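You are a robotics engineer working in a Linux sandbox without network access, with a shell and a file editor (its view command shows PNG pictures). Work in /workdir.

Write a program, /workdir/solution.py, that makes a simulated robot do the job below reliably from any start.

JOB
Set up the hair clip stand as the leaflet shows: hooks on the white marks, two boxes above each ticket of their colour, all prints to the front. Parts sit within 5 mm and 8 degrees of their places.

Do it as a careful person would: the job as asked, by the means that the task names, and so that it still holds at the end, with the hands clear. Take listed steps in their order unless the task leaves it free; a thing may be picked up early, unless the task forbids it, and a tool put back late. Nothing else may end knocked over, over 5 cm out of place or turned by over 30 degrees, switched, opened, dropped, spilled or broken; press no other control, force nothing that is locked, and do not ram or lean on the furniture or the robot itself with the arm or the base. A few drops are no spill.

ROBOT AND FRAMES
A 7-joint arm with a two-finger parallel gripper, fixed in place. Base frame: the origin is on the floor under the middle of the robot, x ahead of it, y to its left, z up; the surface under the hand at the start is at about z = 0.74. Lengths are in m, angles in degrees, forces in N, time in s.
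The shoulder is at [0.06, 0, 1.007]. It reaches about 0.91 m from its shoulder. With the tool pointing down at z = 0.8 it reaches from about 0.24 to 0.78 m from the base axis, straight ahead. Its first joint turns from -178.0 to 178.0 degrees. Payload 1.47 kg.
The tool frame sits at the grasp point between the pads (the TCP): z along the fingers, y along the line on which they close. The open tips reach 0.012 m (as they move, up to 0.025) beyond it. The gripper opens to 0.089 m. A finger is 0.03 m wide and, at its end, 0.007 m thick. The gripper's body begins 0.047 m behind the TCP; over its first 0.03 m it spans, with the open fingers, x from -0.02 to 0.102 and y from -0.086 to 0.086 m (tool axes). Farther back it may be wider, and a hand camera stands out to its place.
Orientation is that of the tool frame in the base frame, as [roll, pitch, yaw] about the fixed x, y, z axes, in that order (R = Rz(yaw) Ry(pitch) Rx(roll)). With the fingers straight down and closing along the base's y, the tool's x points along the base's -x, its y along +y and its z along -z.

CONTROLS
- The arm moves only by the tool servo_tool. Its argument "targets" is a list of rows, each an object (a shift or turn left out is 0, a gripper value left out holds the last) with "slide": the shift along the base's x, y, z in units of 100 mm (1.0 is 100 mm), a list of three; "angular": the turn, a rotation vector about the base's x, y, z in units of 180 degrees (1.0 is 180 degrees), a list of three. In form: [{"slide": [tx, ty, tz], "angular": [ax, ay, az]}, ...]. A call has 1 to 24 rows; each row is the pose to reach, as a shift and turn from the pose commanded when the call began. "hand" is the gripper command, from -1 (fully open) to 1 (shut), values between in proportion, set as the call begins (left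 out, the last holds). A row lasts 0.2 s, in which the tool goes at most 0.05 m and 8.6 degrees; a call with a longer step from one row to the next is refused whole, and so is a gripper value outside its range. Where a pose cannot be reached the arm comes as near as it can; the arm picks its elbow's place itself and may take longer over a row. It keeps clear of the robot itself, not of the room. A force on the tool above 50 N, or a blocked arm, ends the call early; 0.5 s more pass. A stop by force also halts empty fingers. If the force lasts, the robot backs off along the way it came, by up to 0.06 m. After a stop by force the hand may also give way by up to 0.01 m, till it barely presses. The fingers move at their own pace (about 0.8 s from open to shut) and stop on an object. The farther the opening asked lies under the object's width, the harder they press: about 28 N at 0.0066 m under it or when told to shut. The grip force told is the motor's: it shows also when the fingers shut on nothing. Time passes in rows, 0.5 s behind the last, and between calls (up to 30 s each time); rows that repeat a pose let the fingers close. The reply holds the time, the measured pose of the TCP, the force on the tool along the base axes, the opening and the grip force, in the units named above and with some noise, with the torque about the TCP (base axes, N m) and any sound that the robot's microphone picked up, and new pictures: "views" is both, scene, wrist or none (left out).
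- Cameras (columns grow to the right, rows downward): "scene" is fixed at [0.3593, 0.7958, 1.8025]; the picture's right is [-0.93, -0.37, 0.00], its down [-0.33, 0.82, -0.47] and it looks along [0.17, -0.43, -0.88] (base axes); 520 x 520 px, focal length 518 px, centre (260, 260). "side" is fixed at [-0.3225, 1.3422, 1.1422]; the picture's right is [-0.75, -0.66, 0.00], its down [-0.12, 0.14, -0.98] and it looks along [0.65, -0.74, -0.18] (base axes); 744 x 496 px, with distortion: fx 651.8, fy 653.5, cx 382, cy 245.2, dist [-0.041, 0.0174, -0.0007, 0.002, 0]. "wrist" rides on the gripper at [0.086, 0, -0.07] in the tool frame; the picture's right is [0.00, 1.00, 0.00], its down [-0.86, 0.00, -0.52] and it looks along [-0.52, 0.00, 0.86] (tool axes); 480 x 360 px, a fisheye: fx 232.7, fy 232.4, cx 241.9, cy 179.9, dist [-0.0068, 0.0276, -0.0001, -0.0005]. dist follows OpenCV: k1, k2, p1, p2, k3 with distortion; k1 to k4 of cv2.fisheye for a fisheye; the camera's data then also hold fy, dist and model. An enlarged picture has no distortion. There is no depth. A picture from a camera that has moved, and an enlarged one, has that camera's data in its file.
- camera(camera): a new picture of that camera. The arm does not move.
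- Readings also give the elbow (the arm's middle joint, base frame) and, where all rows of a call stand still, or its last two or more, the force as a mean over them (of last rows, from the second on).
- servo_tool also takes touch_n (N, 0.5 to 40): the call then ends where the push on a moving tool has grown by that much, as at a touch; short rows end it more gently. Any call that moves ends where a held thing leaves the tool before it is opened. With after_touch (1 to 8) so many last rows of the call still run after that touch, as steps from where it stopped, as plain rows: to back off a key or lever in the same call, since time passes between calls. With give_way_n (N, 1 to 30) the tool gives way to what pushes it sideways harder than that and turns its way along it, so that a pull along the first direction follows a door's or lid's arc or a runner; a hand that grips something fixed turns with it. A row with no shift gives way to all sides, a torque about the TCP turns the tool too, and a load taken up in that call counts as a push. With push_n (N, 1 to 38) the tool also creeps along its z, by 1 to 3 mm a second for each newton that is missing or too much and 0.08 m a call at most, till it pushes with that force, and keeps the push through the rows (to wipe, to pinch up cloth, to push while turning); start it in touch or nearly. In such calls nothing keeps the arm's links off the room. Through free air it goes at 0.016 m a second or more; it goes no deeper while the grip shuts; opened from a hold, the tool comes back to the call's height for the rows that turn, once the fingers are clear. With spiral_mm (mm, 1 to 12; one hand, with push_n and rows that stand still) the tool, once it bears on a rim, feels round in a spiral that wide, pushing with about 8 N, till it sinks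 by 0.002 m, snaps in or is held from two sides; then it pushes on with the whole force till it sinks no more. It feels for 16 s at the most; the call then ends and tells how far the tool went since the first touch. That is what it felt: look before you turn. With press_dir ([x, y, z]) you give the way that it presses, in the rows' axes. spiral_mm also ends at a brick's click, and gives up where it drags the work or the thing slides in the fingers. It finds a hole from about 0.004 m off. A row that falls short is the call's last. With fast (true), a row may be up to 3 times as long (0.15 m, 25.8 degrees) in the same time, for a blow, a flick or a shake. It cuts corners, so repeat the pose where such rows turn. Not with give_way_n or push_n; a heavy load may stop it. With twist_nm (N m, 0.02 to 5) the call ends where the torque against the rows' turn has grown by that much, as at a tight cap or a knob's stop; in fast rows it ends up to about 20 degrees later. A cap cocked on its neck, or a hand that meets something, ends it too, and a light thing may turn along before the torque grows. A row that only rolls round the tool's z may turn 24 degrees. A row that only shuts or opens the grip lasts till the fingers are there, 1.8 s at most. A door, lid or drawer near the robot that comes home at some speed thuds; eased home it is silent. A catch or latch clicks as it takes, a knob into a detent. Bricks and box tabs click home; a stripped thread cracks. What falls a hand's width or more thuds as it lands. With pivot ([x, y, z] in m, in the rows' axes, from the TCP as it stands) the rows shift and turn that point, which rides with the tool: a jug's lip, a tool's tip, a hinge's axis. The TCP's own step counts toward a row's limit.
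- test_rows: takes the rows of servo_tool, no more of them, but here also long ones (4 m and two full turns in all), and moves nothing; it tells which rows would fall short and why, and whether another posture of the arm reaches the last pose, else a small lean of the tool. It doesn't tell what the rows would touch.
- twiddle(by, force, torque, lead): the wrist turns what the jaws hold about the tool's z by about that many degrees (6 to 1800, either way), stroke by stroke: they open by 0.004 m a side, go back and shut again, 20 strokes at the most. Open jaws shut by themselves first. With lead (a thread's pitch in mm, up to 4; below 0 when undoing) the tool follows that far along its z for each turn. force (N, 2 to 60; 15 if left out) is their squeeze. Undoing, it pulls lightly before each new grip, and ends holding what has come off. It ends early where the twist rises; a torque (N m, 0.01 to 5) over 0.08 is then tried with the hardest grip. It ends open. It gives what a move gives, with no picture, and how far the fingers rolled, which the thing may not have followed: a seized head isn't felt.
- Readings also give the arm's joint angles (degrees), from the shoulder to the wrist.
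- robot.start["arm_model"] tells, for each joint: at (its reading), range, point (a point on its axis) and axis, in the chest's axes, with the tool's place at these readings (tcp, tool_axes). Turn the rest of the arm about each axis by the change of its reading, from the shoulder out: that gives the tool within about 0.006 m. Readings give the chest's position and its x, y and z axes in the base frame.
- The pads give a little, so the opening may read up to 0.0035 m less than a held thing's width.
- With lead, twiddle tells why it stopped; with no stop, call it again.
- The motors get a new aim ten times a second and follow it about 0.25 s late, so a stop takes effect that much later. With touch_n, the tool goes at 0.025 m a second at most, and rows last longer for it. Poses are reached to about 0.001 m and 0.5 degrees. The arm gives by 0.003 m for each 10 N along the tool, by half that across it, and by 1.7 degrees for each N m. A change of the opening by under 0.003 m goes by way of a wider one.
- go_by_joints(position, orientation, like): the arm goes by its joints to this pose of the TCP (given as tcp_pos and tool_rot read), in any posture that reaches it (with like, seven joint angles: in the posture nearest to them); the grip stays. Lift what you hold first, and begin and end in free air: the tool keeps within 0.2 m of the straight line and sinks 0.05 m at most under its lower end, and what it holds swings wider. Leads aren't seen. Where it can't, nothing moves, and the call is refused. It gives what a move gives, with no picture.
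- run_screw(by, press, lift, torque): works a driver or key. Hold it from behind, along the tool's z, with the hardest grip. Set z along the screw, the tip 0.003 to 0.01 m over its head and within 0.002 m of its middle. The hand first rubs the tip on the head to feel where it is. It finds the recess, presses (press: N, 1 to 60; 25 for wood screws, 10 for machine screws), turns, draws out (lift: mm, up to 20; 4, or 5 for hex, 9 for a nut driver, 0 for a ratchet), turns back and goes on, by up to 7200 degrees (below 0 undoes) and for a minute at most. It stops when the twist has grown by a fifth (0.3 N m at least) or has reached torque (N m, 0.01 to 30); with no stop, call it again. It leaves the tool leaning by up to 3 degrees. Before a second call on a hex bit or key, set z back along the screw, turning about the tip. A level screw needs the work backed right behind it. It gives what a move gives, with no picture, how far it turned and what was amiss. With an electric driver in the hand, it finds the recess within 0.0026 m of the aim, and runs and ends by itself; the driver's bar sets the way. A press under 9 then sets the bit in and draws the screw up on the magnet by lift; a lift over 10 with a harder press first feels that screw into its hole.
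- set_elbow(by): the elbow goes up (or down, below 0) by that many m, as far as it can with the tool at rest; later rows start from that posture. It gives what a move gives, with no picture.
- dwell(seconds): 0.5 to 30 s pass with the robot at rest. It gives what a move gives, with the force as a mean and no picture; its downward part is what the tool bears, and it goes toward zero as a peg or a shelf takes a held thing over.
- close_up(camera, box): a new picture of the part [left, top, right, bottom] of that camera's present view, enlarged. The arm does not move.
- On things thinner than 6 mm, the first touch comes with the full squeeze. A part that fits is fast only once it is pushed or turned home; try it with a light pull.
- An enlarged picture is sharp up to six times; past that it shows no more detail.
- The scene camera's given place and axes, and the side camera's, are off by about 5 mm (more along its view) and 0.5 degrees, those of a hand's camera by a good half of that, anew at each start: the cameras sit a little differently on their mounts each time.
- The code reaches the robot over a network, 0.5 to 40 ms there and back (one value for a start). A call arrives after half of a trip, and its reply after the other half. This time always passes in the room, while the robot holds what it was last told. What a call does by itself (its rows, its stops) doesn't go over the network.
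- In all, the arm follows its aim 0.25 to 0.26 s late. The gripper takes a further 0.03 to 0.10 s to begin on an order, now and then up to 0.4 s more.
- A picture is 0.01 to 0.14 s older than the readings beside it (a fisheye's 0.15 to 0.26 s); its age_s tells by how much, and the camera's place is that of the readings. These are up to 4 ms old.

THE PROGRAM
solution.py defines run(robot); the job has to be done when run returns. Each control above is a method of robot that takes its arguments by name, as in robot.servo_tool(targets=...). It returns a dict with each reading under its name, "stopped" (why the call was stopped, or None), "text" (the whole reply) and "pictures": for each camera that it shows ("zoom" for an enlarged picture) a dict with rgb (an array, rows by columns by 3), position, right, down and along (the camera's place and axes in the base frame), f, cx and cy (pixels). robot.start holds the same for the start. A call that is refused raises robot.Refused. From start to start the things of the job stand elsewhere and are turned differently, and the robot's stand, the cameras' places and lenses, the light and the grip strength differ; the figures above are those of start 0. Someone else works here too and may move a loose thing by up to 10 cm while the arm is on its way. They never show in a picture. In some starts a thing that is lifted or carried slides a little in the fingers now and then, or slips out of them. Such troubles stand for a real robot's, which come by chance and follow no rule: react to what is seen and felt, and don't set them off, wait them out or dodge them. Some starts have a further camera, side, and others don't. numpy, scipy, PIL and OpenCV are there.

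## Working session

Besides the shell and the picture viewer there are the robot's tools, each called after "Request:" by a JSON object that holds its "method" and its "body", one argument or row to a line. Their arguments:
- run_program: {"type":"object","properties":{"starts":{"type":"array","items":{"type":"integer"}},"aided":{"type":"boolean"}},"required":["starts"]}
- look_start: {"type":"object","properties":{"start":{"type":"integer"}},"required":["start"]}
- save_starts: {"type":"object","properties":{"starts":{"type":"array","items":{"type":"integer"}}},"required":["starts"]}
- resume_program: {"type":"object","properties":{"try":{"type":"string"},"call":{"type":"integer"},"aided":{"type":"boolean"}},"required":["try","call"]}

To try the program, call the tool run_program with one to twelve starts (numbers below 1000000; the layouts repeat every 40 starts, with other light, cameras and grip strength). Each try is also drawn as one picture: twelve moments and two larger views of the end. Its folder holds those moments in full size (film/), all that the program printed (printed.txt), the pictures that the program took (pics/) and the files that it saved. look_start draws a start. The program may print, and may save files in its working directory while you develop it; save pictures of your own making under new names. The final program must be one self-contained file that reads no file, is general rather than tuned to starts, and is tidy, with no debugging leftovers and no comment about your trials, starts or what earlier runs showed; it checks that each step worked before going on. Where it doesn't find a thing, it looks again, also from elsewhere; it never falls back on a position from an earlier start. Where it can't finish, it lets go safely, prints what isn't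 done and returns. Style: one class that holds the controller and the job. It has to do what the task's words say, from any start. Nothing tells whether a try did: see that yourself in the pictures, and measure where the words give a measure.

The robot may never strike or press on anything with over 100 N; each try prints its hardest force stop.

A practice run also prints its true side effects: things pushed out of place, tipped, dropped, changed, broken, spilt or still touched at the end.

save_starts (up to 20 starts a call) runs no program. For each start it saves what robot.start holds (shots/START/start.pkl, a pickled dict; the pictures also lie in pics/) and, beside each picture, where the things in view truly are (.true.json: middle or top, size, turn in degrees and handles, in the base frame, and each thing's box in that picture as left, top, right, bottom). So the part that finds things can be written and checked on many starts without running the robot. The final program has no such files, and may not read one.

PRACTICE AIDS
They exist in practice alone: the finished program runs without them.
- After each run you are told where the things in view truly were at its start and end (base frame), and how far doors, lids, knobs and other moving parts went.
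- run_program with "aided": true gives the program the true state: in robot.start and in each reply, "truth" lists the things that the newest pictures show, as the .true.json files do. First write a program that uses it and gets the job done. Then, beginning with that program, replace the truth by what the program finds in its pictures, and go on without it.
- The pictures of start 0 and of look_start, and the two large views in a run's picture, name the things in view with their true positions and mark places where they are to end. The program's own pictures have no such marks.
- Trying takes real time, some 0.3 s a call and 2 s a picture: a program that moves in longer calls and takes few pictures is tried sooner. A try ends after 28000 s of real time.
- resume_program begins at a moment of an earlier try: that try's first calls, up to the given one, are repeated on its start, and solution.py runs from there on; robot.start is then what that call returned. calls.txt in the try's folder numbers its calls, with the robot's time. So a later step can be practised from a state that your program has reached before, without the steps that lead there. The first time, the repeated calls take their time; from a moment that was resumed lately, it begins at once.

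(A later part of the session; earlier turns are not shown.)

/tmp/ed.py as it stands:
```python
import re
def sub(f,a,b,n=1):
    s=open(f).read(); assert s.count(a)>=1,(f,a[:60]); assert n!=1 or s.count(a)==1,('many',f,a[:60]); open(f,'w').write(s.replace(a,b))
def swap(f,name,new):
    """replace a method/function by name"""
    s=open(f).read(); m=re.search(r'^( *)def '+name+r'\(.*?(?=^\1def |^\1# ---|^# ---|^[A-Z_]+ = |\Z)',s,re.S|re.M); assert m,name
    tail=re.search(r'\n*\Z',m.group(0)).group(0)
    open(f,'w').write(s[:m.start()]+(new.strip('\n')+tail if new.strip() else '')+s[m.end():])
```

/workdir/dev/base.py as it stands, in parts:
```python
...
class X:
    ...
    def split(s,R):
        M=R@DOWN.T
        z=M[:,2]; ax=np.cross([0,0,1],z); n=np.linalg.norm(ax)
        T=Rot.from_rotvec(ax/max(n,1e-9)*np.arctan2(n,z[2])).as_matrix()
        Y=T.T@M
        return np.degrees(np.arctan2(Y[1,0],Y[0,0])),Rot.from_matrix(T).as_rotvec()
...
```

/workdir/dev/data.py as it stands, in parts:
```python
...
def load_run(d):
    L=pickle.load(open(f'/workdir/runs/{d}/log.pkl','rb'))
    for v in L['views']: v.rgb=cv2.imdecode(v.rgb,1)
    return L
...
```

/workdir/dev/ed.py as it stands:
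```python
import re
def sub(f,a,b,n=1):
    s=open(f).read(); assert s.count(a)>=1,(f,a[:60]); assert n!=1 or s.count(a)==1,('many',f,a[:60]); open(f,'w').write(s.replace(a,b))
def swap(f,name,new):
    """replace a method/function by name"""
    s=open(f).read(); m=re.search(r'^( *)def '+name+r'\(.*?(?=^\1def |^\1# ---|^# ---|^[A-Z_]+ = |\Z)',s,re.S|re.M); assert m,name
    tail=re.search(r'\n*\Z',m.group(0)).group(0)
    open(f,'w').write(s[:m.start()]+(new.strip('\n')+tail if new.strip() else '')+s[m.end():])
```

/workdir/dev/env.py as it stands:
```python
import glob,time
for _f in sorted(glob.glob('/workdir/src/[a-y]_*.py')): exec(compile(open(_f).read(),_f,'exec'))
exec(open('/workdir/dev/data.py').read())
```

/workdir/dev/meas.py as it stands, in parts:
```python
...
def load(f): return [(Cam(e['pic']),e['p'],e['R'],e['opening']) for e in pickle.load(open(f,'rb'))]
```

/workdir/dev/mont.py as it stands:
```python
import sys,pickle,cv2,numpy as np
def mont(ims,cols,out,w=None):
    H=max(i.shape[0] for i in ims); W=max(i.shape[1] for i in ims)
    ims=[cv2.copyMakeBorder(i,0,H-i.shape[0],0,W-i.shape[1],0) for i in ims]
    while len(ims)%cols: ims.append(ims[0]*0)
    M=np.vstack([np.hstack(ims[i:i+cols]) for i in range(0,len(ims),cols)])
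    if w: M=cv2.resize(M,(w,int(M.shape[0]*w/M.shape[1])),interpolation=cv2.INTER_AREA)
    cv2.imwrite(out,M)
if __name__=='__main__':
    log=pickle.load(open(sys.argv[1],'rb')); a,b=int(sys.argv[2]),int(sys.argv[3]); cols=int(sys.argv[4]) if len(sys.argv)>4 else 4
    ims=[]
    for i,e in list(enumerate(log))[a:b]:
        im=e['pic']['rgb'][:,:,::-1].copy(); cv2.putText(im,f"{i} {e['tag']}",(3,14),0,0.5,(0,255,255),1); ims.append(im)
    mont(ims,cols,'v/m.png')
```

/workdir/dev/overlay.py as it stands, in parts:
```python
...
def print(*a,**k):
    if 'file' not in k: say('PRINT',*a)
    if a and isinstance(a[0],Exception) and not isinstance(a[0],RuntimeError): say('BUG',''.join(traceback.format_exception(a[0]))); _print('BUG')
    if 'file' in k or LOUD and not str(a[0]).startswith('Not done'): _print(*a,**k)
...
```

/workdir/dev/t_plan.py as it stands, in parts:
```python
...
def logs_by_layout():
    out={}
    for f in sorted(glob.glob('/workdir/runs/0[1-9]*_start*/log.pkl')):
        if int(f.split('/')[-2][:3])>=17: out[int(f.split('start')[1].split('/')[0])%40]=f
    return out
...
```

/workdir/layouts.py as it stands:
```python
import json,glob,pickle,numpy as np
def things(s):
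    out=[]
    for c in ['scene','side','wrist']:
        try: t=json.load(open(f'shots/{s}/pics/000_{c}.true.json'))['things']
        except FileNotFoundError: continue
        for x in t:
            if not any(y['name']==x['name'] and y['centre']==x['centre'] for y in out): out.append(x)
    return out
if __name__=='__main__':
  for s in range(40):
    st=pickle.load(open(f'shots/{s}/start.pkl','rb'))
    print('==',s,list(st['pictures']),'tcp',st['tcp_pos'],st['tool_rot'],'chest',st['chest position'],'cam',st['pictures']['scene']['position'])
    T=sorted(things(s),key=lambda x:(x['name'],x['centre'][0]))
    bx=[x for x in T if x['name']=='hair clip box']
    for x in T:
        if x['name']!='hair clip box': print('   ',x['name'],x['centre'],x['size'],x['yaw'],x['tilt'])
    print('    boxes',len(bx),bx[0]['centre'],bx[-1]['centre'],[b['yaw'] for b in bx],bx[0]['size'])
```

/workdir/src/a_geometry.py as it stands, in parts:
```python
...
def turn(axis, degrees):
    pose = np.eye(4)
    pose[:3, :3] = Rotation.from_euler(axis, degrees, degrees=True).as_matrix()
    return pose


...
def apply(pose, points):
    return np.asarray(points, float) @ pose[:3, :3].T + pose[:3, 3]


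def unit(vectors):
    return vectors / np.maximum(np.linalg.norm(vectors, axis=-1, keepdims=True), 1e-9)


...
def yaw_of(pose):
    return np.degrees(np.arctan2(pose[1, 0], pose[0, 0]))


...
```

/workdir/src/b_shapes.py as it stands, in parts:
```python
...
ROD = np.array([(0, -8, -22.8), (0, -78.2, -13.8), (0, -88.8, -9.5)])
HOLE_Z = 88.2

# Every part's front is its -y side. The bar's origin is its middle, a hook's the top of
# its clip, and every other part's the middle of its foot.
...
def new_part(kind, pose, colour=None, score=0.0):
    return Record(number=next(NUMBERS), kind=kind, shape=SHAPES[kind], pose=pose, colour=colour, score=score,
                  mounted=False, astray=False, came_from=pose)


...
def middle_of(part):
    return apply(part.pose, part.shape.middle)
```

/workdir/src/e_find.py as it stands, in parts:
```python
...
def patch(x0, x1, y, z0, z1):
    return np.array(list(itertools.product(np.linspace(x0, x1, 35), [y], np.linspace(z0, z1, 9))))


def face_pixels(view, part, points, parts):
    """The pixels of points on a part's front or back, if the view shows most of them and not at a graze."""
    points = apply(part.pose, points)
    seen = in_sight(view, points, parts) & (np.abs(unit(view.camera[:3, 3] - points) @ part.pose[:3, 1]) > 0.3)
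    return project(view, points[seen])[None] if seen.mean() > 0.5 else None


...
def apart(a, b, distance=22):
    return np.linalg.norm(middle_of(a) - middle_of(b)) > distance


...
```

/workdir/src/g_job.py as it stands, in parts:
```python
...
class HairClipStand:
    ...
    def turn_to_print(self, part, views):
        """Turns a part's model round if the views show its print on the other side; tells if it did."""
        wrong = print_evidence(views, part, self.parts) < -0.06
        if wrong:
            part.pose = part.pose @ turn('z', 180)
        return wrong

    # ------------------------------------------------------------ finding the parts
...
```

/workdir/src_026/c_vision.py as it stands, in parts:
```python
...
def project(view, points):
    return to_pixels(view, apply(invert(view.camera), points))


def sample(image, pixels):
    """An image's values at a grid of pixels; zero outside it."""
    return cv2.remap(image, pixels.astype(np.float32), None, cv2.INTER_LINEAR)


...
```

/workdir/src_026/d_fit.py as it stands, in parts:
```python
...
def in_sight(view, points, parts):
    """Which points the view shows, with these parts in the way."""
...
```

```bash
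cd /workdir; awk '/DROP box stage 0 0.46/{f=1} f{print; n++} n>34{exit}' runs/034_start35/trace.txt | cut -c1-170; grep -n "v 71\|v 60 7" -A1 runs/034_start30/trace.txt | cut -c1-170 | tail -24; cat dev/crop.py
```

```text
[297] DROP box stage 0 0.46 at [-227.  -64.  241.]
[297]   TRUTH new hair clip box [0.551, -0.082, 0.79] -7.0 0
[301] PRINT the box slipped out of the fingers
[305]   slide free end-goal [-1.1 -0.4  0.9] F [ 0.7  1.2 -0.6] T [-0.    0.   -0.03]
[305] STATE 176
[315] found carton [ 531.4 -144.1  756. ] [  0.   -0.  -74.4] s=0.68/352 c=1.07 v 61 ERR [ 0.2  0.4 -0. ] y-74 t0
[315] found box/pink [ 594.5 -126.8  794.9] [ -0.3  -0.6 -74.7] s=0.80/423 c=0.75 v 61 ERR [ 0.6 -0.7  0.9] y-74 t0
[315] found box/pink [ 466.9 -162.1  794.5] [  0.1   0.  -74.3] s=0.77/311 c=0.63 v 61 ERR [ 0.1 -0.2  0.5] y-74 t0
[315] found box/purple [551.3 -82.4 791. ] [ -0.   -0.2 172.9] s=0.84/494 c=0.99 v 61 ERR [-0.3  0.3  1. ] y-7 t0
[315] found box/purple [ 552.1 -138.2  794.2] [  0.2  -0.4 -74.4] s=0.86/343 c=0.92 v 61 ERR [0.2 0.  0.2] y-74 t0
[315] found box/orange [ 636.9 -114.8  795.1] [ -0.1   0.4 -74.7] s=0.92/304 c=0.75 v 61 ERR [-0.2 -0.1  1.1] y-74 t0
[315] found box/orange [ 509.6 -150.4  793.8] [  0.2  -0.4 -74.2] s=0.78/326 c=0.71 v 61 ERR [ 0.3 -0.5 -0.2] y-74 t0
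[315]   fit box/pink [ 594.7 -126.5  794.4] [ -0.   -0.  -74.7] s=0.80/416 d [-0.2  0.2  0. ] [-0. -0.  0.] v [61, 62, 63] ERR [ 0.4 -0.5  0.4] y-74 t0
[315]   fit box/pink [ 466.8 -162.1  794.4] [  0.   -0.  -74.4] s=0.77/304 d [ 0.  -0.1  0. ] [ 0. -0. -0.] v [61, 62, 63] ERR [ 0.1 -0.3  0.4] y-74 t0
[315]   fit box/purple [551.3 -82.4 790.4] [  0.   -0.  172.9] s=0.84/489 d [-0.  0.  0.] [ 0. -0.  0.] v [61, 62, 63] ERR [-0.4  0.4  0.4] y-7 t0
[315]   print box -0.21
[315]   fit box/purple [ 551.9 -138.   794.4] [  0.   -0.  -74.4] s=0.87/342 d [-0.2 -0.1 -0. ] [ 0.  -0.  -0.1] v [61, 62, 63] ERR [ 0.  -0.1  0.4] y-74 t0
[315]   print box 0.25
[315]   fit box/orange [ 637.1 -114.9  794.4] [ -0.    0.  -74.8] s=0.90/305 d [0.1 0.1 0. ] [-0.   0.  -0.1] v [61, 62, 63] ERR [-0.   0.1  0.4] y-74 t0
[315]   print box 0.28
[315]   fit box/orange [ 509.5 -150.2  794.4] [  0.   -0.  -74.2] s=0.79/324 d [-0.2  0.  -0. ] [ 0. -0.  0.] v [61, 62, 63] ERR [ 0.1 -0.5  0.4] y-74 t0
[315]   print box -0.08
[315] == hover box/purple [ 551.9 -138.   794.4] [  0.   -0.  -74.4] s=0.87/342 call 182
[326]   fit box/purple [ 552.8 -137.8  794.4] [ -0.   -0.  -74.3] s=0.92/272 d [-0.   0.9  0. ] [-0.  -0.   0.1] v [64, 65] ERR [-0.   0.8  0.4] y-74 t0
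[326]   print box -0.18
[332]   fit box/purple [ 551.5 -138.6  794.4] [  0.    0.  105.5] s=0.89/272 d [-0.5  1.5 -0. ] [ 0.   0.  -0.2] v [66, 67] ERR [-0.4  0.6  0.4] y-74 t0
[332]   print box -0.60
[338]   fit box/purple [ 552.6 -137.7  794.4] [ -0.   -0.  -74.3] s=0.95/272 d [-0.5  1.2  0. ] [-0.  -0.   0.2] v [68, 69] ERR [-0.1  0.6  0.4] y-74 t0
[338]   print box -0.21
[344]   fit box/purple [ 551.5 -138.6  794.4] [  0.    0.  105.5] s=0.82/272 d [-0.6  1.3 -0. ] [ 0.   0.  -0.2] v [70, 71] ERR [-0.4  0.7  0.4] y-74 t0
[344]   print box -0.59
[344] PRINT the box could not be measured
[348]   slide free end-goal [ 0.   0.2 -0.7] F [ 0.6 -0.5 -0.2] T [ 0.    0.03 -0.01]
[348] STATE 200
[361] found carton [ 531.1 -144.2  755.6] [ -0.1  -0.  105.6] s=0.83/310 c=1.12 v 72 ERR [-0.2 -0.  -0.4] y-74 t0
96:[350] fallen hook [190.1 549.5 795.3] [-66.2 -41.9  97.4] s=0.57/255 c=0.20 ERR [ -8.6 -46.3 -11.6] y75 t1 v 60 7
97-[374] found no hook
98:[374] fallen no hook v 60 7
99:[392] found hook [211.7 793.7 774.1] [ 4.8  2.4 14.8] s=0.70/145 c=0.61 v 71 ERR [17.8 11.  21. ] y-91 t90
100:[392] fallen hook [210.8 794.  773.4] [ 6.   3.  14.2] s=0.73/145 c=0.61 ERR [16.7 12.1 20.1] y-91 t90 v 71 3
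101-[411] found no hook
102:[411] fallen hook [311.8 751.1 832.5] [-157.8    0.7   41.1] s=0.47/755 c=0.25 ERR [  67.4   60.3 -111.3] y-91 t90 v 71 7
103-[436] found no hook
104:[436] fallen hook [353.  734.2 840. ] [ 5.6  0.3 49.5] s=0.54/764 c=0.52 ERR [  66.6 -139.9  101.6] y-91 t90 v 71 7
105-[458] found hook holder [126.8 584.9 763.2] [-0.1  0.  75.2] s=0.79/467 c=1.34 v 82 ERR [-0.1  0.2  1.2] y75 t0
"""python3 dev/crop.py RUN x,y,z n,n,n [half]"""
exec(open('/workdir/dev/env.py').read())
def crops(V,c,half=50,sc=3,parts=()):
    out=[]
    for v in V:
        u=project(v,np.array([c],float))[0].astype(int); u=np.clip(u,half,np.array(v.rgb.shape[1::-1])-half)
        im=overlay(v,list(parts),sc,(u[0]-half,u[1]-half,u[0]+half,u[1]+half)); cv2.putText(im,str(v.n),(5,20),0,0.7,(255,255,0),2); out.append(im)
    return out
def grid(ims,n=4):
    ims=ims+[ims[0]*0]*(-len(ims)%n); cv2.imwrite('/workdir/v/a.png',np.vstack([np.hstack(ims[i:i+n]) for i in range(0,len(ims),n)]))
if __name__=='__main__' and len(sys.argv)>3:
    L=load_run(sys.argv[1]); half=int(sys.argv[4]) if len(sys.argv)>4 else 50
    grid(crops([L['views'][int(n)] for n in sys.argv[3].split(',')],eval(sys.argv[2]),half,max(1,150//half)))
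```

```bash
cd /workdir; grep -n "def print_evidence" -A32 src/*.py | cut -d- -f3- | cut -c1-150; cat > /tmp/q.py <<'E'
exec(open('/workdir/dev/crop.py').read().split("if __name__")[0])
L=load_run('034_start35'); V=L['views']
ims=[cv2.cvtColor(cv2.resize(V[n].rgb,(480,360 if n%2==0 else 480)),cv2.COLOR_RGB2BGR) for n in (64,65,66,67)]
cv2.imwrite('/workdir/v/a.png',np.vstack([np.hstack([ims[0],ims[2]]),np.hstack([ims[1],ims[3]])]))
E
python3 /tmp/q.py
```

```text
src/e_find.py:166:def print_evidence(views, part, parts):
    """Above zero where the views show a part's print on the front of its model, below where on the back.

    A box has a pale window under its title on its front only, and the sign is coloured on its front only.
    """
    evidence = 0.0
    for view, side in itertools.product(views, (-1, 1)):
        if part.kind == 'box':
            window, title = (face_pixels(view, part, patch(-21, 21, 8.3 * side, *zone), parts)
                             for zone in ((41, 54), (59, 70)))
            if window is not None and title is not None:
                evidence -= side * (0.72 - saturation(view, window) / saturation(view, title))
        elif part.kind == 'sign':
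            face = face_pixels(view, part, patch(-120, 120, 2.3 * side, 25, 58), parts)
            if face is not None:
                evidence -= side * (saturation(view, face) - 0.45)
    return evidence


def apart(a, b, distance=22):
    return np.linalg.norm(middle_of(a) - middle_of(b)) > distance


HOLDERS = {'bar': 'bar holder', 'hook': 'hook holder', 'box': 'carton', 'sign': 'sign holder'}
STOCK = {'bar': Counter([None]), 'hook': Counter([None] * 3), 'box': Counter(BOX_COLOURS * 2), 'sign': Counter([None])}

# How parts stand in or beside their holders, and how they can be set down, the best way first;
# a hook that is let go 25 degrees off a face tips onto it.
RESTS = {'bar': [shift(z=13)], 'box': [shift(z=4)], 'sign': [shift(z=4)],
         'hook': [shift(z=z) @ turn('x', tilt) for z, tilt in ((49, 0), (38, 17), (29, 12), (29, -5))]}
SET_DOWN = {'bar': [np.eye(4)], 'box': [np.eye(4)], 'sign': [],
            'hook': [turn('x', 10) @ turn('y', roll) for roll in (0, 25, -25, 90, -90, 115, -115)] + [turn('x', -90)]}
FLOORS = {'carton': 4, 'stand': 10}
```

View /workdir/v/a.png

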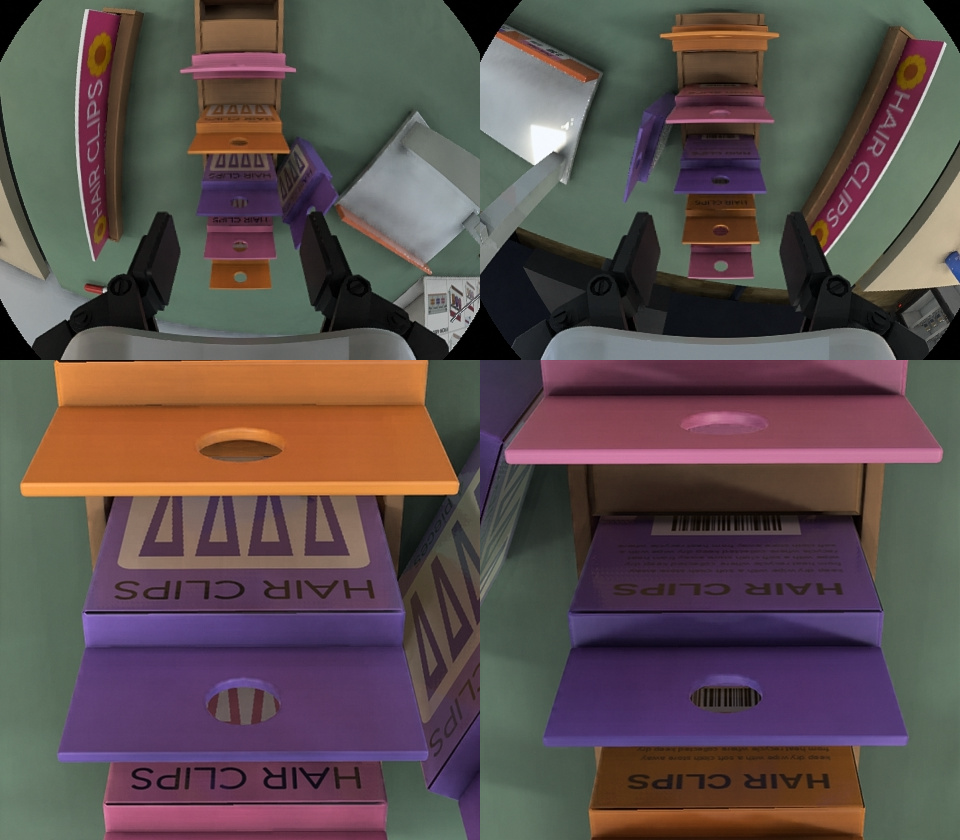

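```bash
cd /workdir; sed -n 138,166p src/e_find.py; cat dev/env.py | cut -c1-200; ls runs/*/log.pkl | wc -l
```

```text
    """The share of a box's visible top and sides that has its colour, or that colour's shades."""
    rim = [(x, y, z) for y in (-5, 5) for x, z in
           [(x, 72.3) for x in range(-24, 25, 6)] + [(x, z) for x in (-28.3, 28.3) for z in range(6, 70, 10)]]
    points, shares = apply(part.pose, rim), []
    for view in views:
        seen = in_sight(view, points, parts)
        if seen.any():
            coloured = sum(view.colours[colour] for colour in (part.colour, 'brown', 'red'))
            shares += list(sample(coloured, project(view, points[seen])[None])[0])
    return np.mean(shares) if shares else 0.0


def patch(x0, x1, y, z0, z1):
    return np.array(list(itertools.product(np.linspace(x0, x1, 35), [y], np.linspace(z0, z1, 9))))


def face_pixels(view, part, points, parts):
    """The pixels of points on a part's front or back, if the view shows most of them and not at a graze."""
    points = apply(part.pose, points)
    seen = in_sight(view, points, parts) & (np.abs(unit(view.camera[:3, 3] - points) @ part.pose[:3, 1]) > 0.3)
    return project(view, points[seen])[None] if seen.mean() > 0.5 else None


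def saturation(view, pixels):
    colours = np.log(sample(view.rgb, pixels)[0] + 4.0)
    return np.ptp(colours, axis=1).mean()


def print_evidence(views, part, parts):
import glob,time
for _f in sorted(glob.glob('/workdir/src/[a-y]_*.py')): exec(compile(open(_f).read(),_f,'exec'))
exec(open('/workdir/dev/data.py').read())
71
```

```bash
cd /workdir; cat dev/data.py | cut -c1-220 | head -30; cat > dev/t_print.py <<'E'
exec(open('/workdir/dev/env.py').read())
rows=[]
for f in sorted(glob.glob('/workdir/runs/0[1-9]*_start*/log.pkl'))[int(sys.argv[1])::2]:
    run=f.split('/')[-2]
    if int(run[:3])<17: continue
    try: L=load_run(run)
    except Exception as e: print(run,e); continue
    done=set()
    for e in L['log']:
        if e[0]!='fit' or len(e)<6 or e[2][0][0]!='box': continue
        p=new_part(*e[2][0]); others=[new_part(*o[:3]) for o in e[3]]+[p]
        for n,cam in zip(e[1],e[4]):
            key=(n,tuple(np.round(middle_of(p)/15)))
            if key in done: continue
            done.add(key); v=L['views'][n]; v.camera=cam
            for side in (-1,1):
                w,t=(face_pixels(v,p,patch(-21,21,8.3*side,*z),others) for z in ((41,54),(59,70)))
                if w is None or t is None: continue
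                rows.append(dict(run=run,n=n,colour=p.colour,side=side,w=sample(v.rgb,w)[0],t=sample(v.rgb,t)[0],mid=middle_of(p),size=np.ptp(w[0],axis=0),pose=p.pose))
pickle.dump(rows,open(f'/tmp/print{sys.argv[1]}.pkl','wb')); print(len(rows))
E
export OMP_NUM_THREADS=1 OPENBLAS_NUM_THREADS=1; python3 dev/t_print.py 0 & python3 dev/t_print.py 1; wait
```

```text
import pickle,glob,json,sys
sys.path.insert(0,'/workdir'); sys.path.insert(0,'/workdir/dev')
from mont import mont
from layouts import things
def truth_of(s,log):
    T=[]
    for x in [x for r in log for x in r.get('truth',[])]+things(s%40):
        if not any(y['name']==x['name'] and y['centre']==x['centre'] for y in T): T.append(x)
    return T
def surveys():
    for f in sorted(glob.glob('/workdir/runs/01[01]_start*/survey.pkl'),key=lambda f:int(f.split('start')[1].split('/')[0])):
        s=int(f.split('start')[1].split('/')[0]); log=pickle.load(open(f,'rb')); yield s,log,truth_of(s,log)
def tool_of(r):
    T=shift(*np.multiply(r['tcp_pos'],1000)); T[:3,:3]=Rotation.from_euler('xyz',r['tool_rot'],degrees=True).as_matrix(); return T
def view_of(r):
    v=read_view(r['pictures']['wrist']); v.tool=tool_of(r); v.opening=r['opening']*1000; return v
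NAMES={'peg stand':'stand','hook bar':'bar','header sign':'sign','bar hook':'hook','hair clip box':'box','slotted carton':'carton'}
def true_parts(T):
    out=[]
    for x in T:
        k=NAMES.get(x['name'],x['name'])
        if k not in SHAPES: continue
        m=SHAPES[k].middle if k!='hook' else np.array([0,-40.5,-15])
        out.append(new_part(k,shift(*np.multiply(x['centre'],1000))@turn('z',x['yaw'])@turn('x',x['tilt'])@shift(*-m)))
    return out
def overlay(v,parts,sc=2,box=None,occl=True):
    h,w=v.rgb.shape[:2]; x0,y0,x1,y1=box or (0,0,w,h)
    im=cv2.resize((255*(v.rgb[y0:y1,x0:x1,::-1]/255)**.75).astype(np.uint8),None,fx=sc,fy=sc,interpolation=cv2.INTER_CUBIC)
    for p in parts:
        P=outline(v,p)[0]
1038
1100
```

```bash
cd /workdir; cat > /tmp/q.py <<'E'
import pickle,numpy as np
import matplotlib
E
python3 /tmp/q.py 2>&1 | tail -1; cat > /tmp/q.py <<'E'
import pickle,numpy as np,cv2
R=pickle.load(open('/tmp/print0.pkl','rb'))+pickle.load(open('/tmp/print1.pkl','rb'))
def chroma(c):
    l=np.log(c+4.0); return l-l.mean(1,keepdims=True)
def f0(r): return np.ptp(np.log(r['w']+4.0),axis=1).mean()/np.ptp(np.log(r['t']+4.0),axis=1).mean()
def f1(r):
    w,t=chroma(r['w']),chroma(r['t']).mean(0); return w.mean(0)@t/(t@t)
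def f2(r):
    w,t=chroma(r['w']),chroma(r['t']).mean(0); return np.linalg.norm(w.mean(0)-t)/np.linalg.norm(t)
im=np.full((900,1200,3),255,np.uint8); col={'pink':(200,100,255),'purple':(160,0,90),'orange':(0,140,255)}
for r in R:
    r['f']=f0(r),f1(r),f2(r)
    cv2.circle(im,(int(r['f'][0]*800),int(880-r['f'][1]*600)),2,col[r['colour']],-1)
for x in np.arange(0,1.5,0.1):
    cv2.putText(im,f'{x:.1f}',(int(x*800),895),0,0.4,0,1); cv2.putText(im,f'{x:.1f}',(0,int(880-x*600)),0,0.4,0,1)
cv2.imwrite('/workdir/v/a.png',im)
for c in col:
    F=np.array([r['f'] for r in R if r['colour']==c])
    for k in range(3): print(c,k,np.histogram(F[:,k],np.arange(0,1.45,0.1))[0])
print([(r['n'],np.round(r['f'],2)) for r in R if r['run']=='034_start35' and r['n'] in(64,65,66,67)])
E
python3 /tmp/q.py
```

```text
ModuleNotFoundError: No module named 'matplotlib'
pink 0 [  0   0   0  12  66 166 100  30  23 120  94  20  15   3]
pink 1 [  0   0   1  26  82 147  97  30  22 118 107  17   2   0]
pink 2 [169  51  30  91 178  97  32   1   0   0   0   0   0   0]
purple 0 [  0   1   1  36  98 118  31  41 103 223  76  12   2   0]
purple 1 [  0   3  14  63 113 103  21  21  77 229  74  22   2   0]
purple 2 [218 140  58  17  84 104  70  40   7   2   1   1   0   0]
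orange 0 [  0   0   0  29 131 156  55  21  39 129 131  46   9   1]
orange 1 [  0   0   1  61 126 127  61  18  43 124 122  50  11   2]
orange 2 [244  86  28  56 130 129  67   5   0   0   1   0   1   0]
[(64, array([0.73, 0.49, 0.69])), (65, array([0.89, 0.6 , 0.62])), (66, array([1.06, 1.11, 0.11])), (67, array([0.97, 1.1 , 0.13]))]
```

View /workdir/v/a.png

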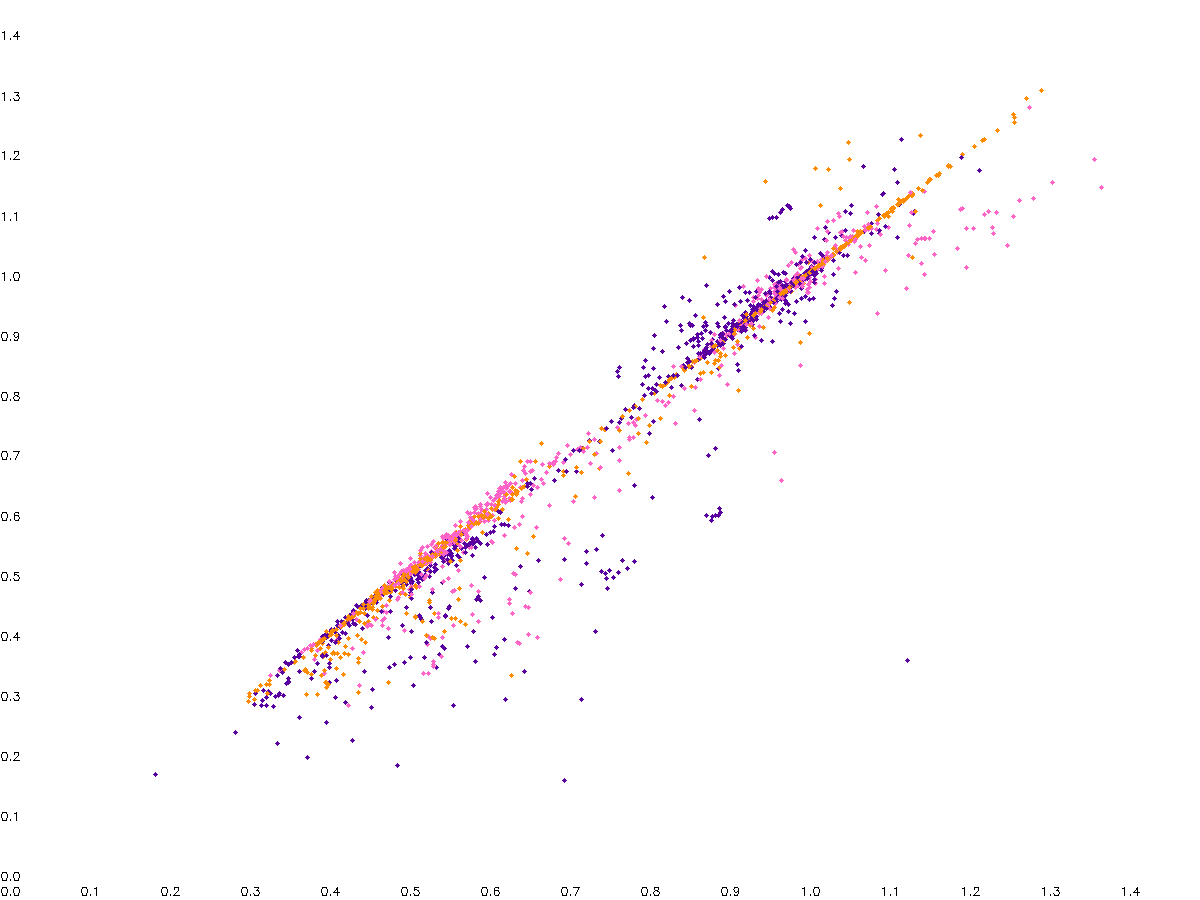

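```bash
cd /workdir; cat >> /tmp/q.py <<'E'
def f3(r):
    l=np.log(r['w']+4.0).reshape(35,9,3).mean(1); x=np.linspace(-1,1,35); A=np.c_[np.ones(35),x,x*x]
    l=l-A@np.linalg.lstsq(A,l,rcond=None)[0]
    return np.sqrt((l**2).sum(1).mean())
im=np.full((600,1200,3),255,np.uint8)
for r in R:
    r['g']=f3(r); cv2.circle(im,(int(r['f'][1]*800),int(580-r['g']*1000)),2,col[r['colour']],-1)
for x in np.arange(0,1.5,0.1):
    cv2.putText(im,f'{x:.1f}',(int(x*800),595),0,0.4,0,1); cv2.putText(im,f'{x:.1f}',(0,int(580-x*1000)),0,0.4,0,1)
A=sorted([r for r in R if 0.66<r['f'][1]<0.8],key=lambda r:r['f'][1]); print(len(A))
A=A[::max(1,len(A)//60+1)][:60]; T=[]
for r in A:
    p=np.vstack([r['t'].reshape(35,9,3).transpose(1,0,2)[::-1],r['w'].reshape(35,9,3).transpose(1,0,2)[::-1]]); p=(255*(p/255)**.7).astype(np.uint8)[...,::-1]
    p=cv2.resize(p,(116,56),interpolation=cv2.INTER_NEAREST); p=np.pad(p,((14,2),(2,2),(0,0)),constant_values=255); cv2.putText(p,f"{r['f'][1]:.2f} {r['g']:.2f} {int(max(r['size']))}",(2,11),0,0.38,0,1); T.append(p)
T+=[T[0]*0]*(-len(T)%10)
cv2.imwrite('/workdir/v/a.png',np.vstack([im]+[np.hstack(T[i:i+10]) for i in range(0,len(T),10)]))
E
python3 /tmp/q.py | tail -1
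```

```text
[(64, array([0.73, 0.49, 0.69])), (65, array([0.89, 0.6 , 0.62])), (66, array([1.06, 1.11, 0.11])), (67, array([0.97, 1.1 , 0.13]))]Traceback (most recent call last):
  File "/tmp/q.py", line 27, in <module>
    r['g']=f3(r); cv2.circle(im,(int(r['f'][1]*800),int(580-r['g']*1000)),2,col[r['colour']],-1)
           ~~^^^
  File "/tmp/q.py", line 22, in f3
    l=np.log(r['w']+4.0).reshape(35,9,3).mean(1); x=np.linspace(-1,1,35); A=np.c_[np.ones(35),x,x*x]
      ~~~~~~~~~~~~~~~~~~~~~~~~~~^^^^^^^^
ValueError: cannot reshape array of size 525 into shape (35,9,3)
```

View /workdir/v/a.png

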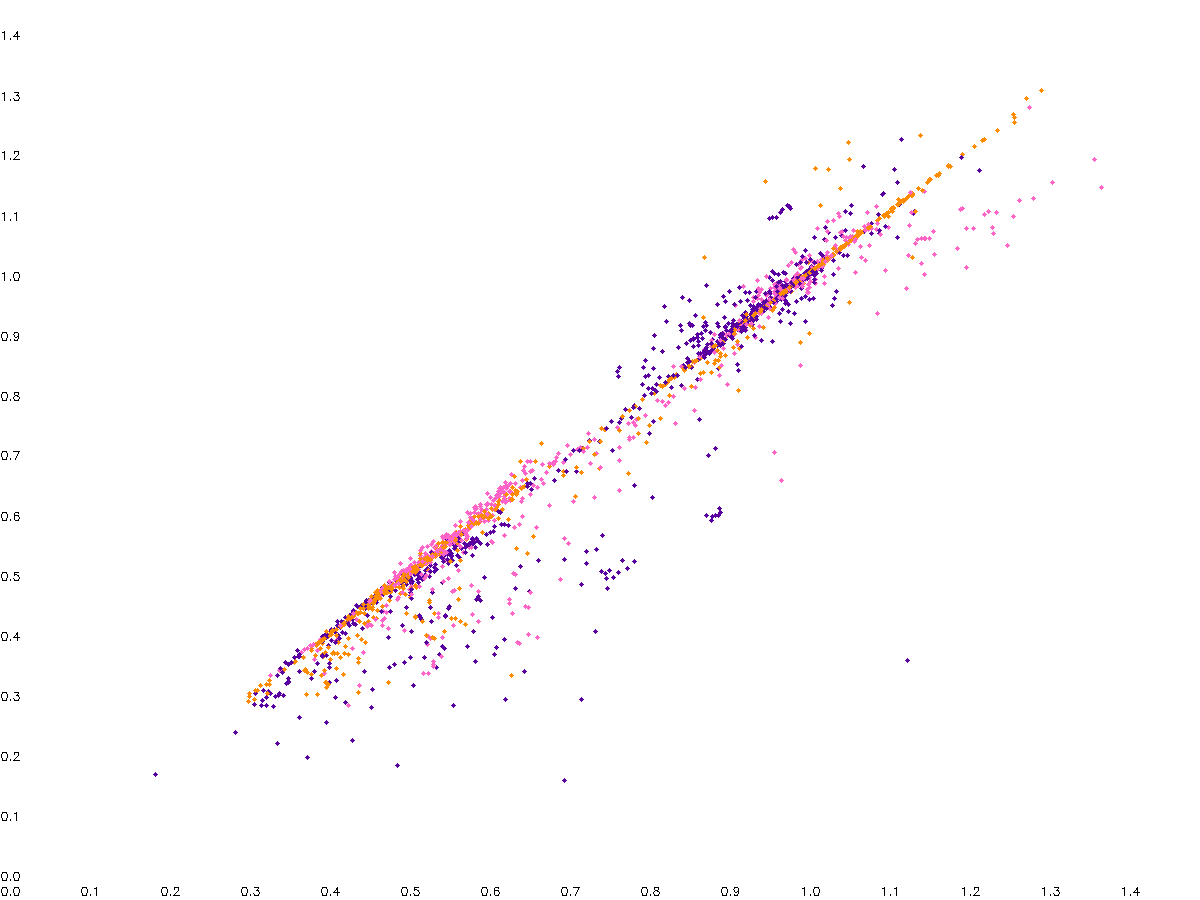

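```bash
cd /workdir; python3 - <<'E'
exec(open('/workdir/dev/ed.py').read())
sub('dev/t_print.py',"rows.append(dict(run","G=apply(p.pose,[(x,8.3*side,z) for z in range(72,-1,-1) for x in range(-28,29)])\n                rows.append(dict(face=sample(v.rgb,project(v,G)[None])[0].reshape(73,57,3).astype(np.uint8),mask=in_sight(v,G,others).reshape(73,57),run")
E
export OMP_NUM_THREADS=1 OPENBLAS_NUM_THREADS=1; python3 dev/t_print.py 0 & python3 dev/t_print.py 1; wait; cat > /tmp/p.py <<'E'
import pickle,numpy as np,cv2
R=pickle.load(open('/tmp/print0.pkl','rb'))+pickle.load(open('/tmp/print1.pkl','rb'))
def chroma(c):
    l=np.log(c+4.0); return l-l.mean(1,keepdims=True)
def f1(r):
    w,t=chroma(r['w']),chroma(r['t']).mean(0); return w.mean(0)@t/(t@t)
for r in R: r['f']=f1(r)
def sheet(A,key=lambda r:f"{r['f']:.2f} {int(max(r['size']))}",n=15):
    T=[]
    for r in A:
        p=(255*(r['face']/255)**.7*np.where(r['mask'],1,0.4)[...,None]).astype(np.uint8)[...,::-1]
        p=cv2.resize(p,(76,97)); p=np.pad(p,((14,2),(2,2),(0,0)),constant_values=255); cv2.putText(p,key(r),(1,11),0,0.33,0,1); T.append(p)
    T+=[T[0]*0]*(-len(T)%n)
    return np.vstack([np.hstack(T[i:i+n]) for i in range(0,len(T),n)])
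E
cat > /tmp/q.py <<'E'
exec(open('/tmp/p.py').read())
A=sorted([r for r in R if 0.66<r['f']<0.82],key=lambda r:r['f']); print(len(A))
cv2.imwrite('/workdir/v/a.png',sheet(A[::len(A)//75+1]))
E
python3 /tmp/q.py
```

```text
1038
1100
127
```

View /workdir/v/a.png

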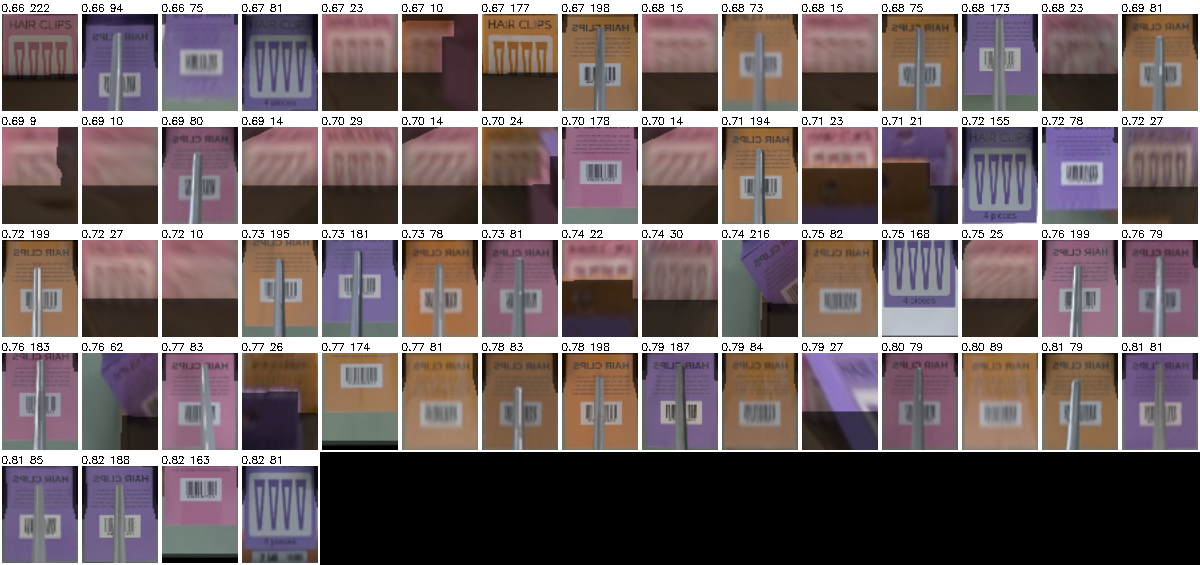

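```bash
cd /workdir; cat > /tmp/q.py <<'E'
exec(open('/tmp/p.py').read())
X=np.arange(-21,22)
def amp(r,P=10.7):
    l=np.log(r['face'][18:32,7:50]+4.0).min(2); m=r['mask'][18:32,7:50]
    x=np.tile(X,(14,1))[m]; l=l[m]
    return 2*abs(((l-l.mean())*np.exp(2j*np.pi*x/P)).mean())
C=[r for r in R if r['f']<0.55 and max(r['size'])>70]
print([(P,round(np.mean([amp(r,P) for r in C]),3)) for P in (9,9.5,10,10.5,11,11.5,12)])
col={'pink':(200,100,255),'purple':(160,0,90),'orange':(0,140,255)}
im=np.full((500,1200,3),255,np.uint8)
for r in R:
    r['g']=amp(r,10.5); cv2.circle(im,(int(r['f']*800),int(480-r['g']*600)),2,col[r['colour']],-1 if max(r['size'])>45 else 1)
for x in np.arange(0,1.5,0.1):
    cv2.putText(im,f'{x:.1f}',(int(x*800),495),0,0.4,0,1); cv2.putText(im,f'{x:.1f}',(0,int(480-x*600)),0,0.4,0,1)
for r in R: r['e']=0.7-r['f']+1.0*r['g']
A=sorted([r for r in R if -0.1<r['e']<0.15],key=lambda r:r['e']); print(len(A))
cv2.imwrite('/workdir/v/a.png',np.vstack([im,sheet(A[::len(A)//60+1],lambda r:f"{r['e']:.2f} {int(max(r['size']))}")]))
E
python3 /tmp/q.py
```

```text
[(9, np.float64(0.06)), (9.5, np.float64(0.12)), (10, np.float64(0.16)), (10.5, np.float64(0.171)), (11, np.float64(0.161)), (11.5, np.float64(0.137)), (12, np.float64(0.104))]
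249
```

View /workdir/v/a.png

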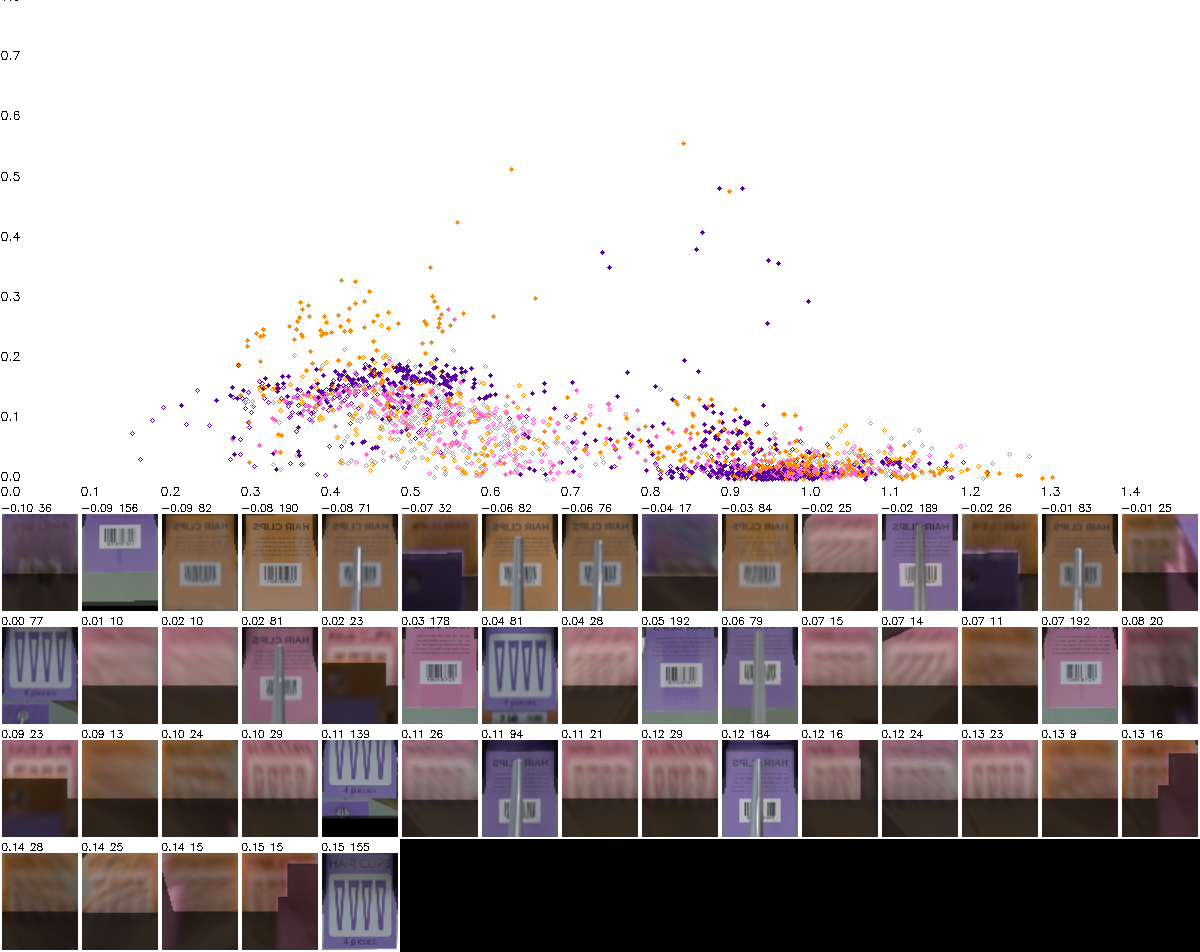

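```bash
cd /workdir; python3 - <<'E'
exec(open('/workdir/dev/ed.py').read())
s=open('src/e_find.py').read()
a=s.index('def face_pixels'); b=s.index('def apart(')
s=s[:a]+'''def face_colours(view, part, points, parts):
    """Points on a part's front or back and their log colours, if the view shows most of them and not at a graze."""
    placed = apply(part.pose, points)
    seen = in_sight(view, placed, parts) & (np.abs(unit(view.camera[:3, 3] - placed) @ part.pose[:3, 1]) > 0.3)
    if seen.mean() > 0.5:
        return Record(x=points[seen, 0], colours=np.log(sample(view.rgb, project(view, placed[seen])[None])[0] + 4.0))


def window_evidence(window, title):
    """Above zero if a patch of a box is paler than its title band and striped like the four printed clips."""
    tint, own = (zone.colours.mean(0) - zone.colours.mean() for zone in (window, title))
    shade = window.colours.min(1)
    stripes = 2 * abs(np.mean((shade - shade.mean()) * np.exp(2j * np.pi * window.x / CLIP_PITCH)))
    return np.clip(0.68 - tint @ own / (own @ own + 1e-6) + min(stripes, 0.2), -0.4, 0.4)


def print_evidence(views, part, parts):
    """Above zero where the views show a part's print on the front of its model, below where on the back.

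    A box has a window under its title on its front only, and the sign is coloured on its front only.
    """
    evidence = 0.0
    for view, side in itertools.product(views, (-1, 1)):
        if part.kind == 'box':
            zones = [face_colours(view, part, patch(-21, 21, 8.3 * side, *z), parts) for z in ((41, 54), (59, 70))]
            evidence -= side * window_evidence(*zones) if all(zones) else 0
        elif part.kind == 'sign':
            face = face_colours(view, part, patch(-120, 120, 2.3 * side, 25, 58), parts)
            evidence -= side * (np.ptp(face.colours, axis=1).mean() - 0.45) if face else 0
    return evidence


'''+s[b:]
open('src/e_find.py','w').write(s)
sub('src/b_shapes.py',"HOLE_Z = 88.2\n","HOLE_Z = 88.2\nCLIP_PITCH = 10.5  # of the clips printed on a box\n")
sub('src/b_shapes.py',"mounted=False, astray=False, came_from=pose)","mounted=False, astray=False, came_from=pose, print_seen=0.0)")
sub('src/g_job.py','''        """Turns a part's model round if the views show its print on the other side; tells if it did."""
        wrong = print_evidence(views, part, self.parts) < -0.06
        if wrong:
            part.pose = part.pose @ turn('z', 180)
        return wrong
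''','''        """Turns a part's model round if these views and earlier ones show its print on the other side; tells if so."""
        evidence = part.print_seen + print_evidence(views, part, self.parts)
        wrong = evidence < -0.06
        if wrong:
            part.pose = part.pose @ turn('z', 180)
        part.print_seen = min(-evidence if wrong else evidence, 0.15)
        return wrong
''')
E
grep -n "Record" src/a_geometry.py | head -3; grep -n "saturation\|face_pixels" src/*.py
cat > /tmp/q.py <<'E'
exec(open('/workdir/dev/env.py').read())
L=load_run('034_start35')
for e in L['log']:
    if e[0]=='fit' and len(e)>5 and e[2][0][0] in('box','sign') and e[1][0]<72:
        p=new_part(*e[2][0]); o=[new_part(*x[:3]) for x in e[3]]+[p]; V=[L['views'][n] for n in e[1]]
        for v,c in zip(V,e[4]): v.camera=c
        print(e[1][0],p.kind,p.colour,round(yaw_of(p.pose)),round(print_evidence(V,p,o),2),end=' | ')
E
python3 /tmp/q.py; python3 dev/crop.py 034_start30 196,780,753 71,72,73,74,75,76,77,78,79,80,81 50
```

```text
9:from types import SimpleNamespace as Record
142:    return Record(at=np.array(model['at']), limits=np.array(model['range']), points=points, shoulder=points[0],
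10 box pink -74 0.21 | 10 box pink -74 0.37 | 10 box purple -74 0.06 | 10 box purple -74 0.29 | 10 box orange -75 0.35 | 10 box orange -74 0.0 | 59 box purple -74 0.8 | 61 box pink -75 0.0 | 61 box pink -74 0.0 | 61 box purple 173 -0.4 | 61 box purple -74 0.27 | 61 box orange -75 0.47 | 61 box orange -74 -0.14 | 64 box purple -74 0.48 | 66 box purple 105 -0.8 | 68 box purple -74 0.48 | 70 box purple 105 -0.8 | 
```

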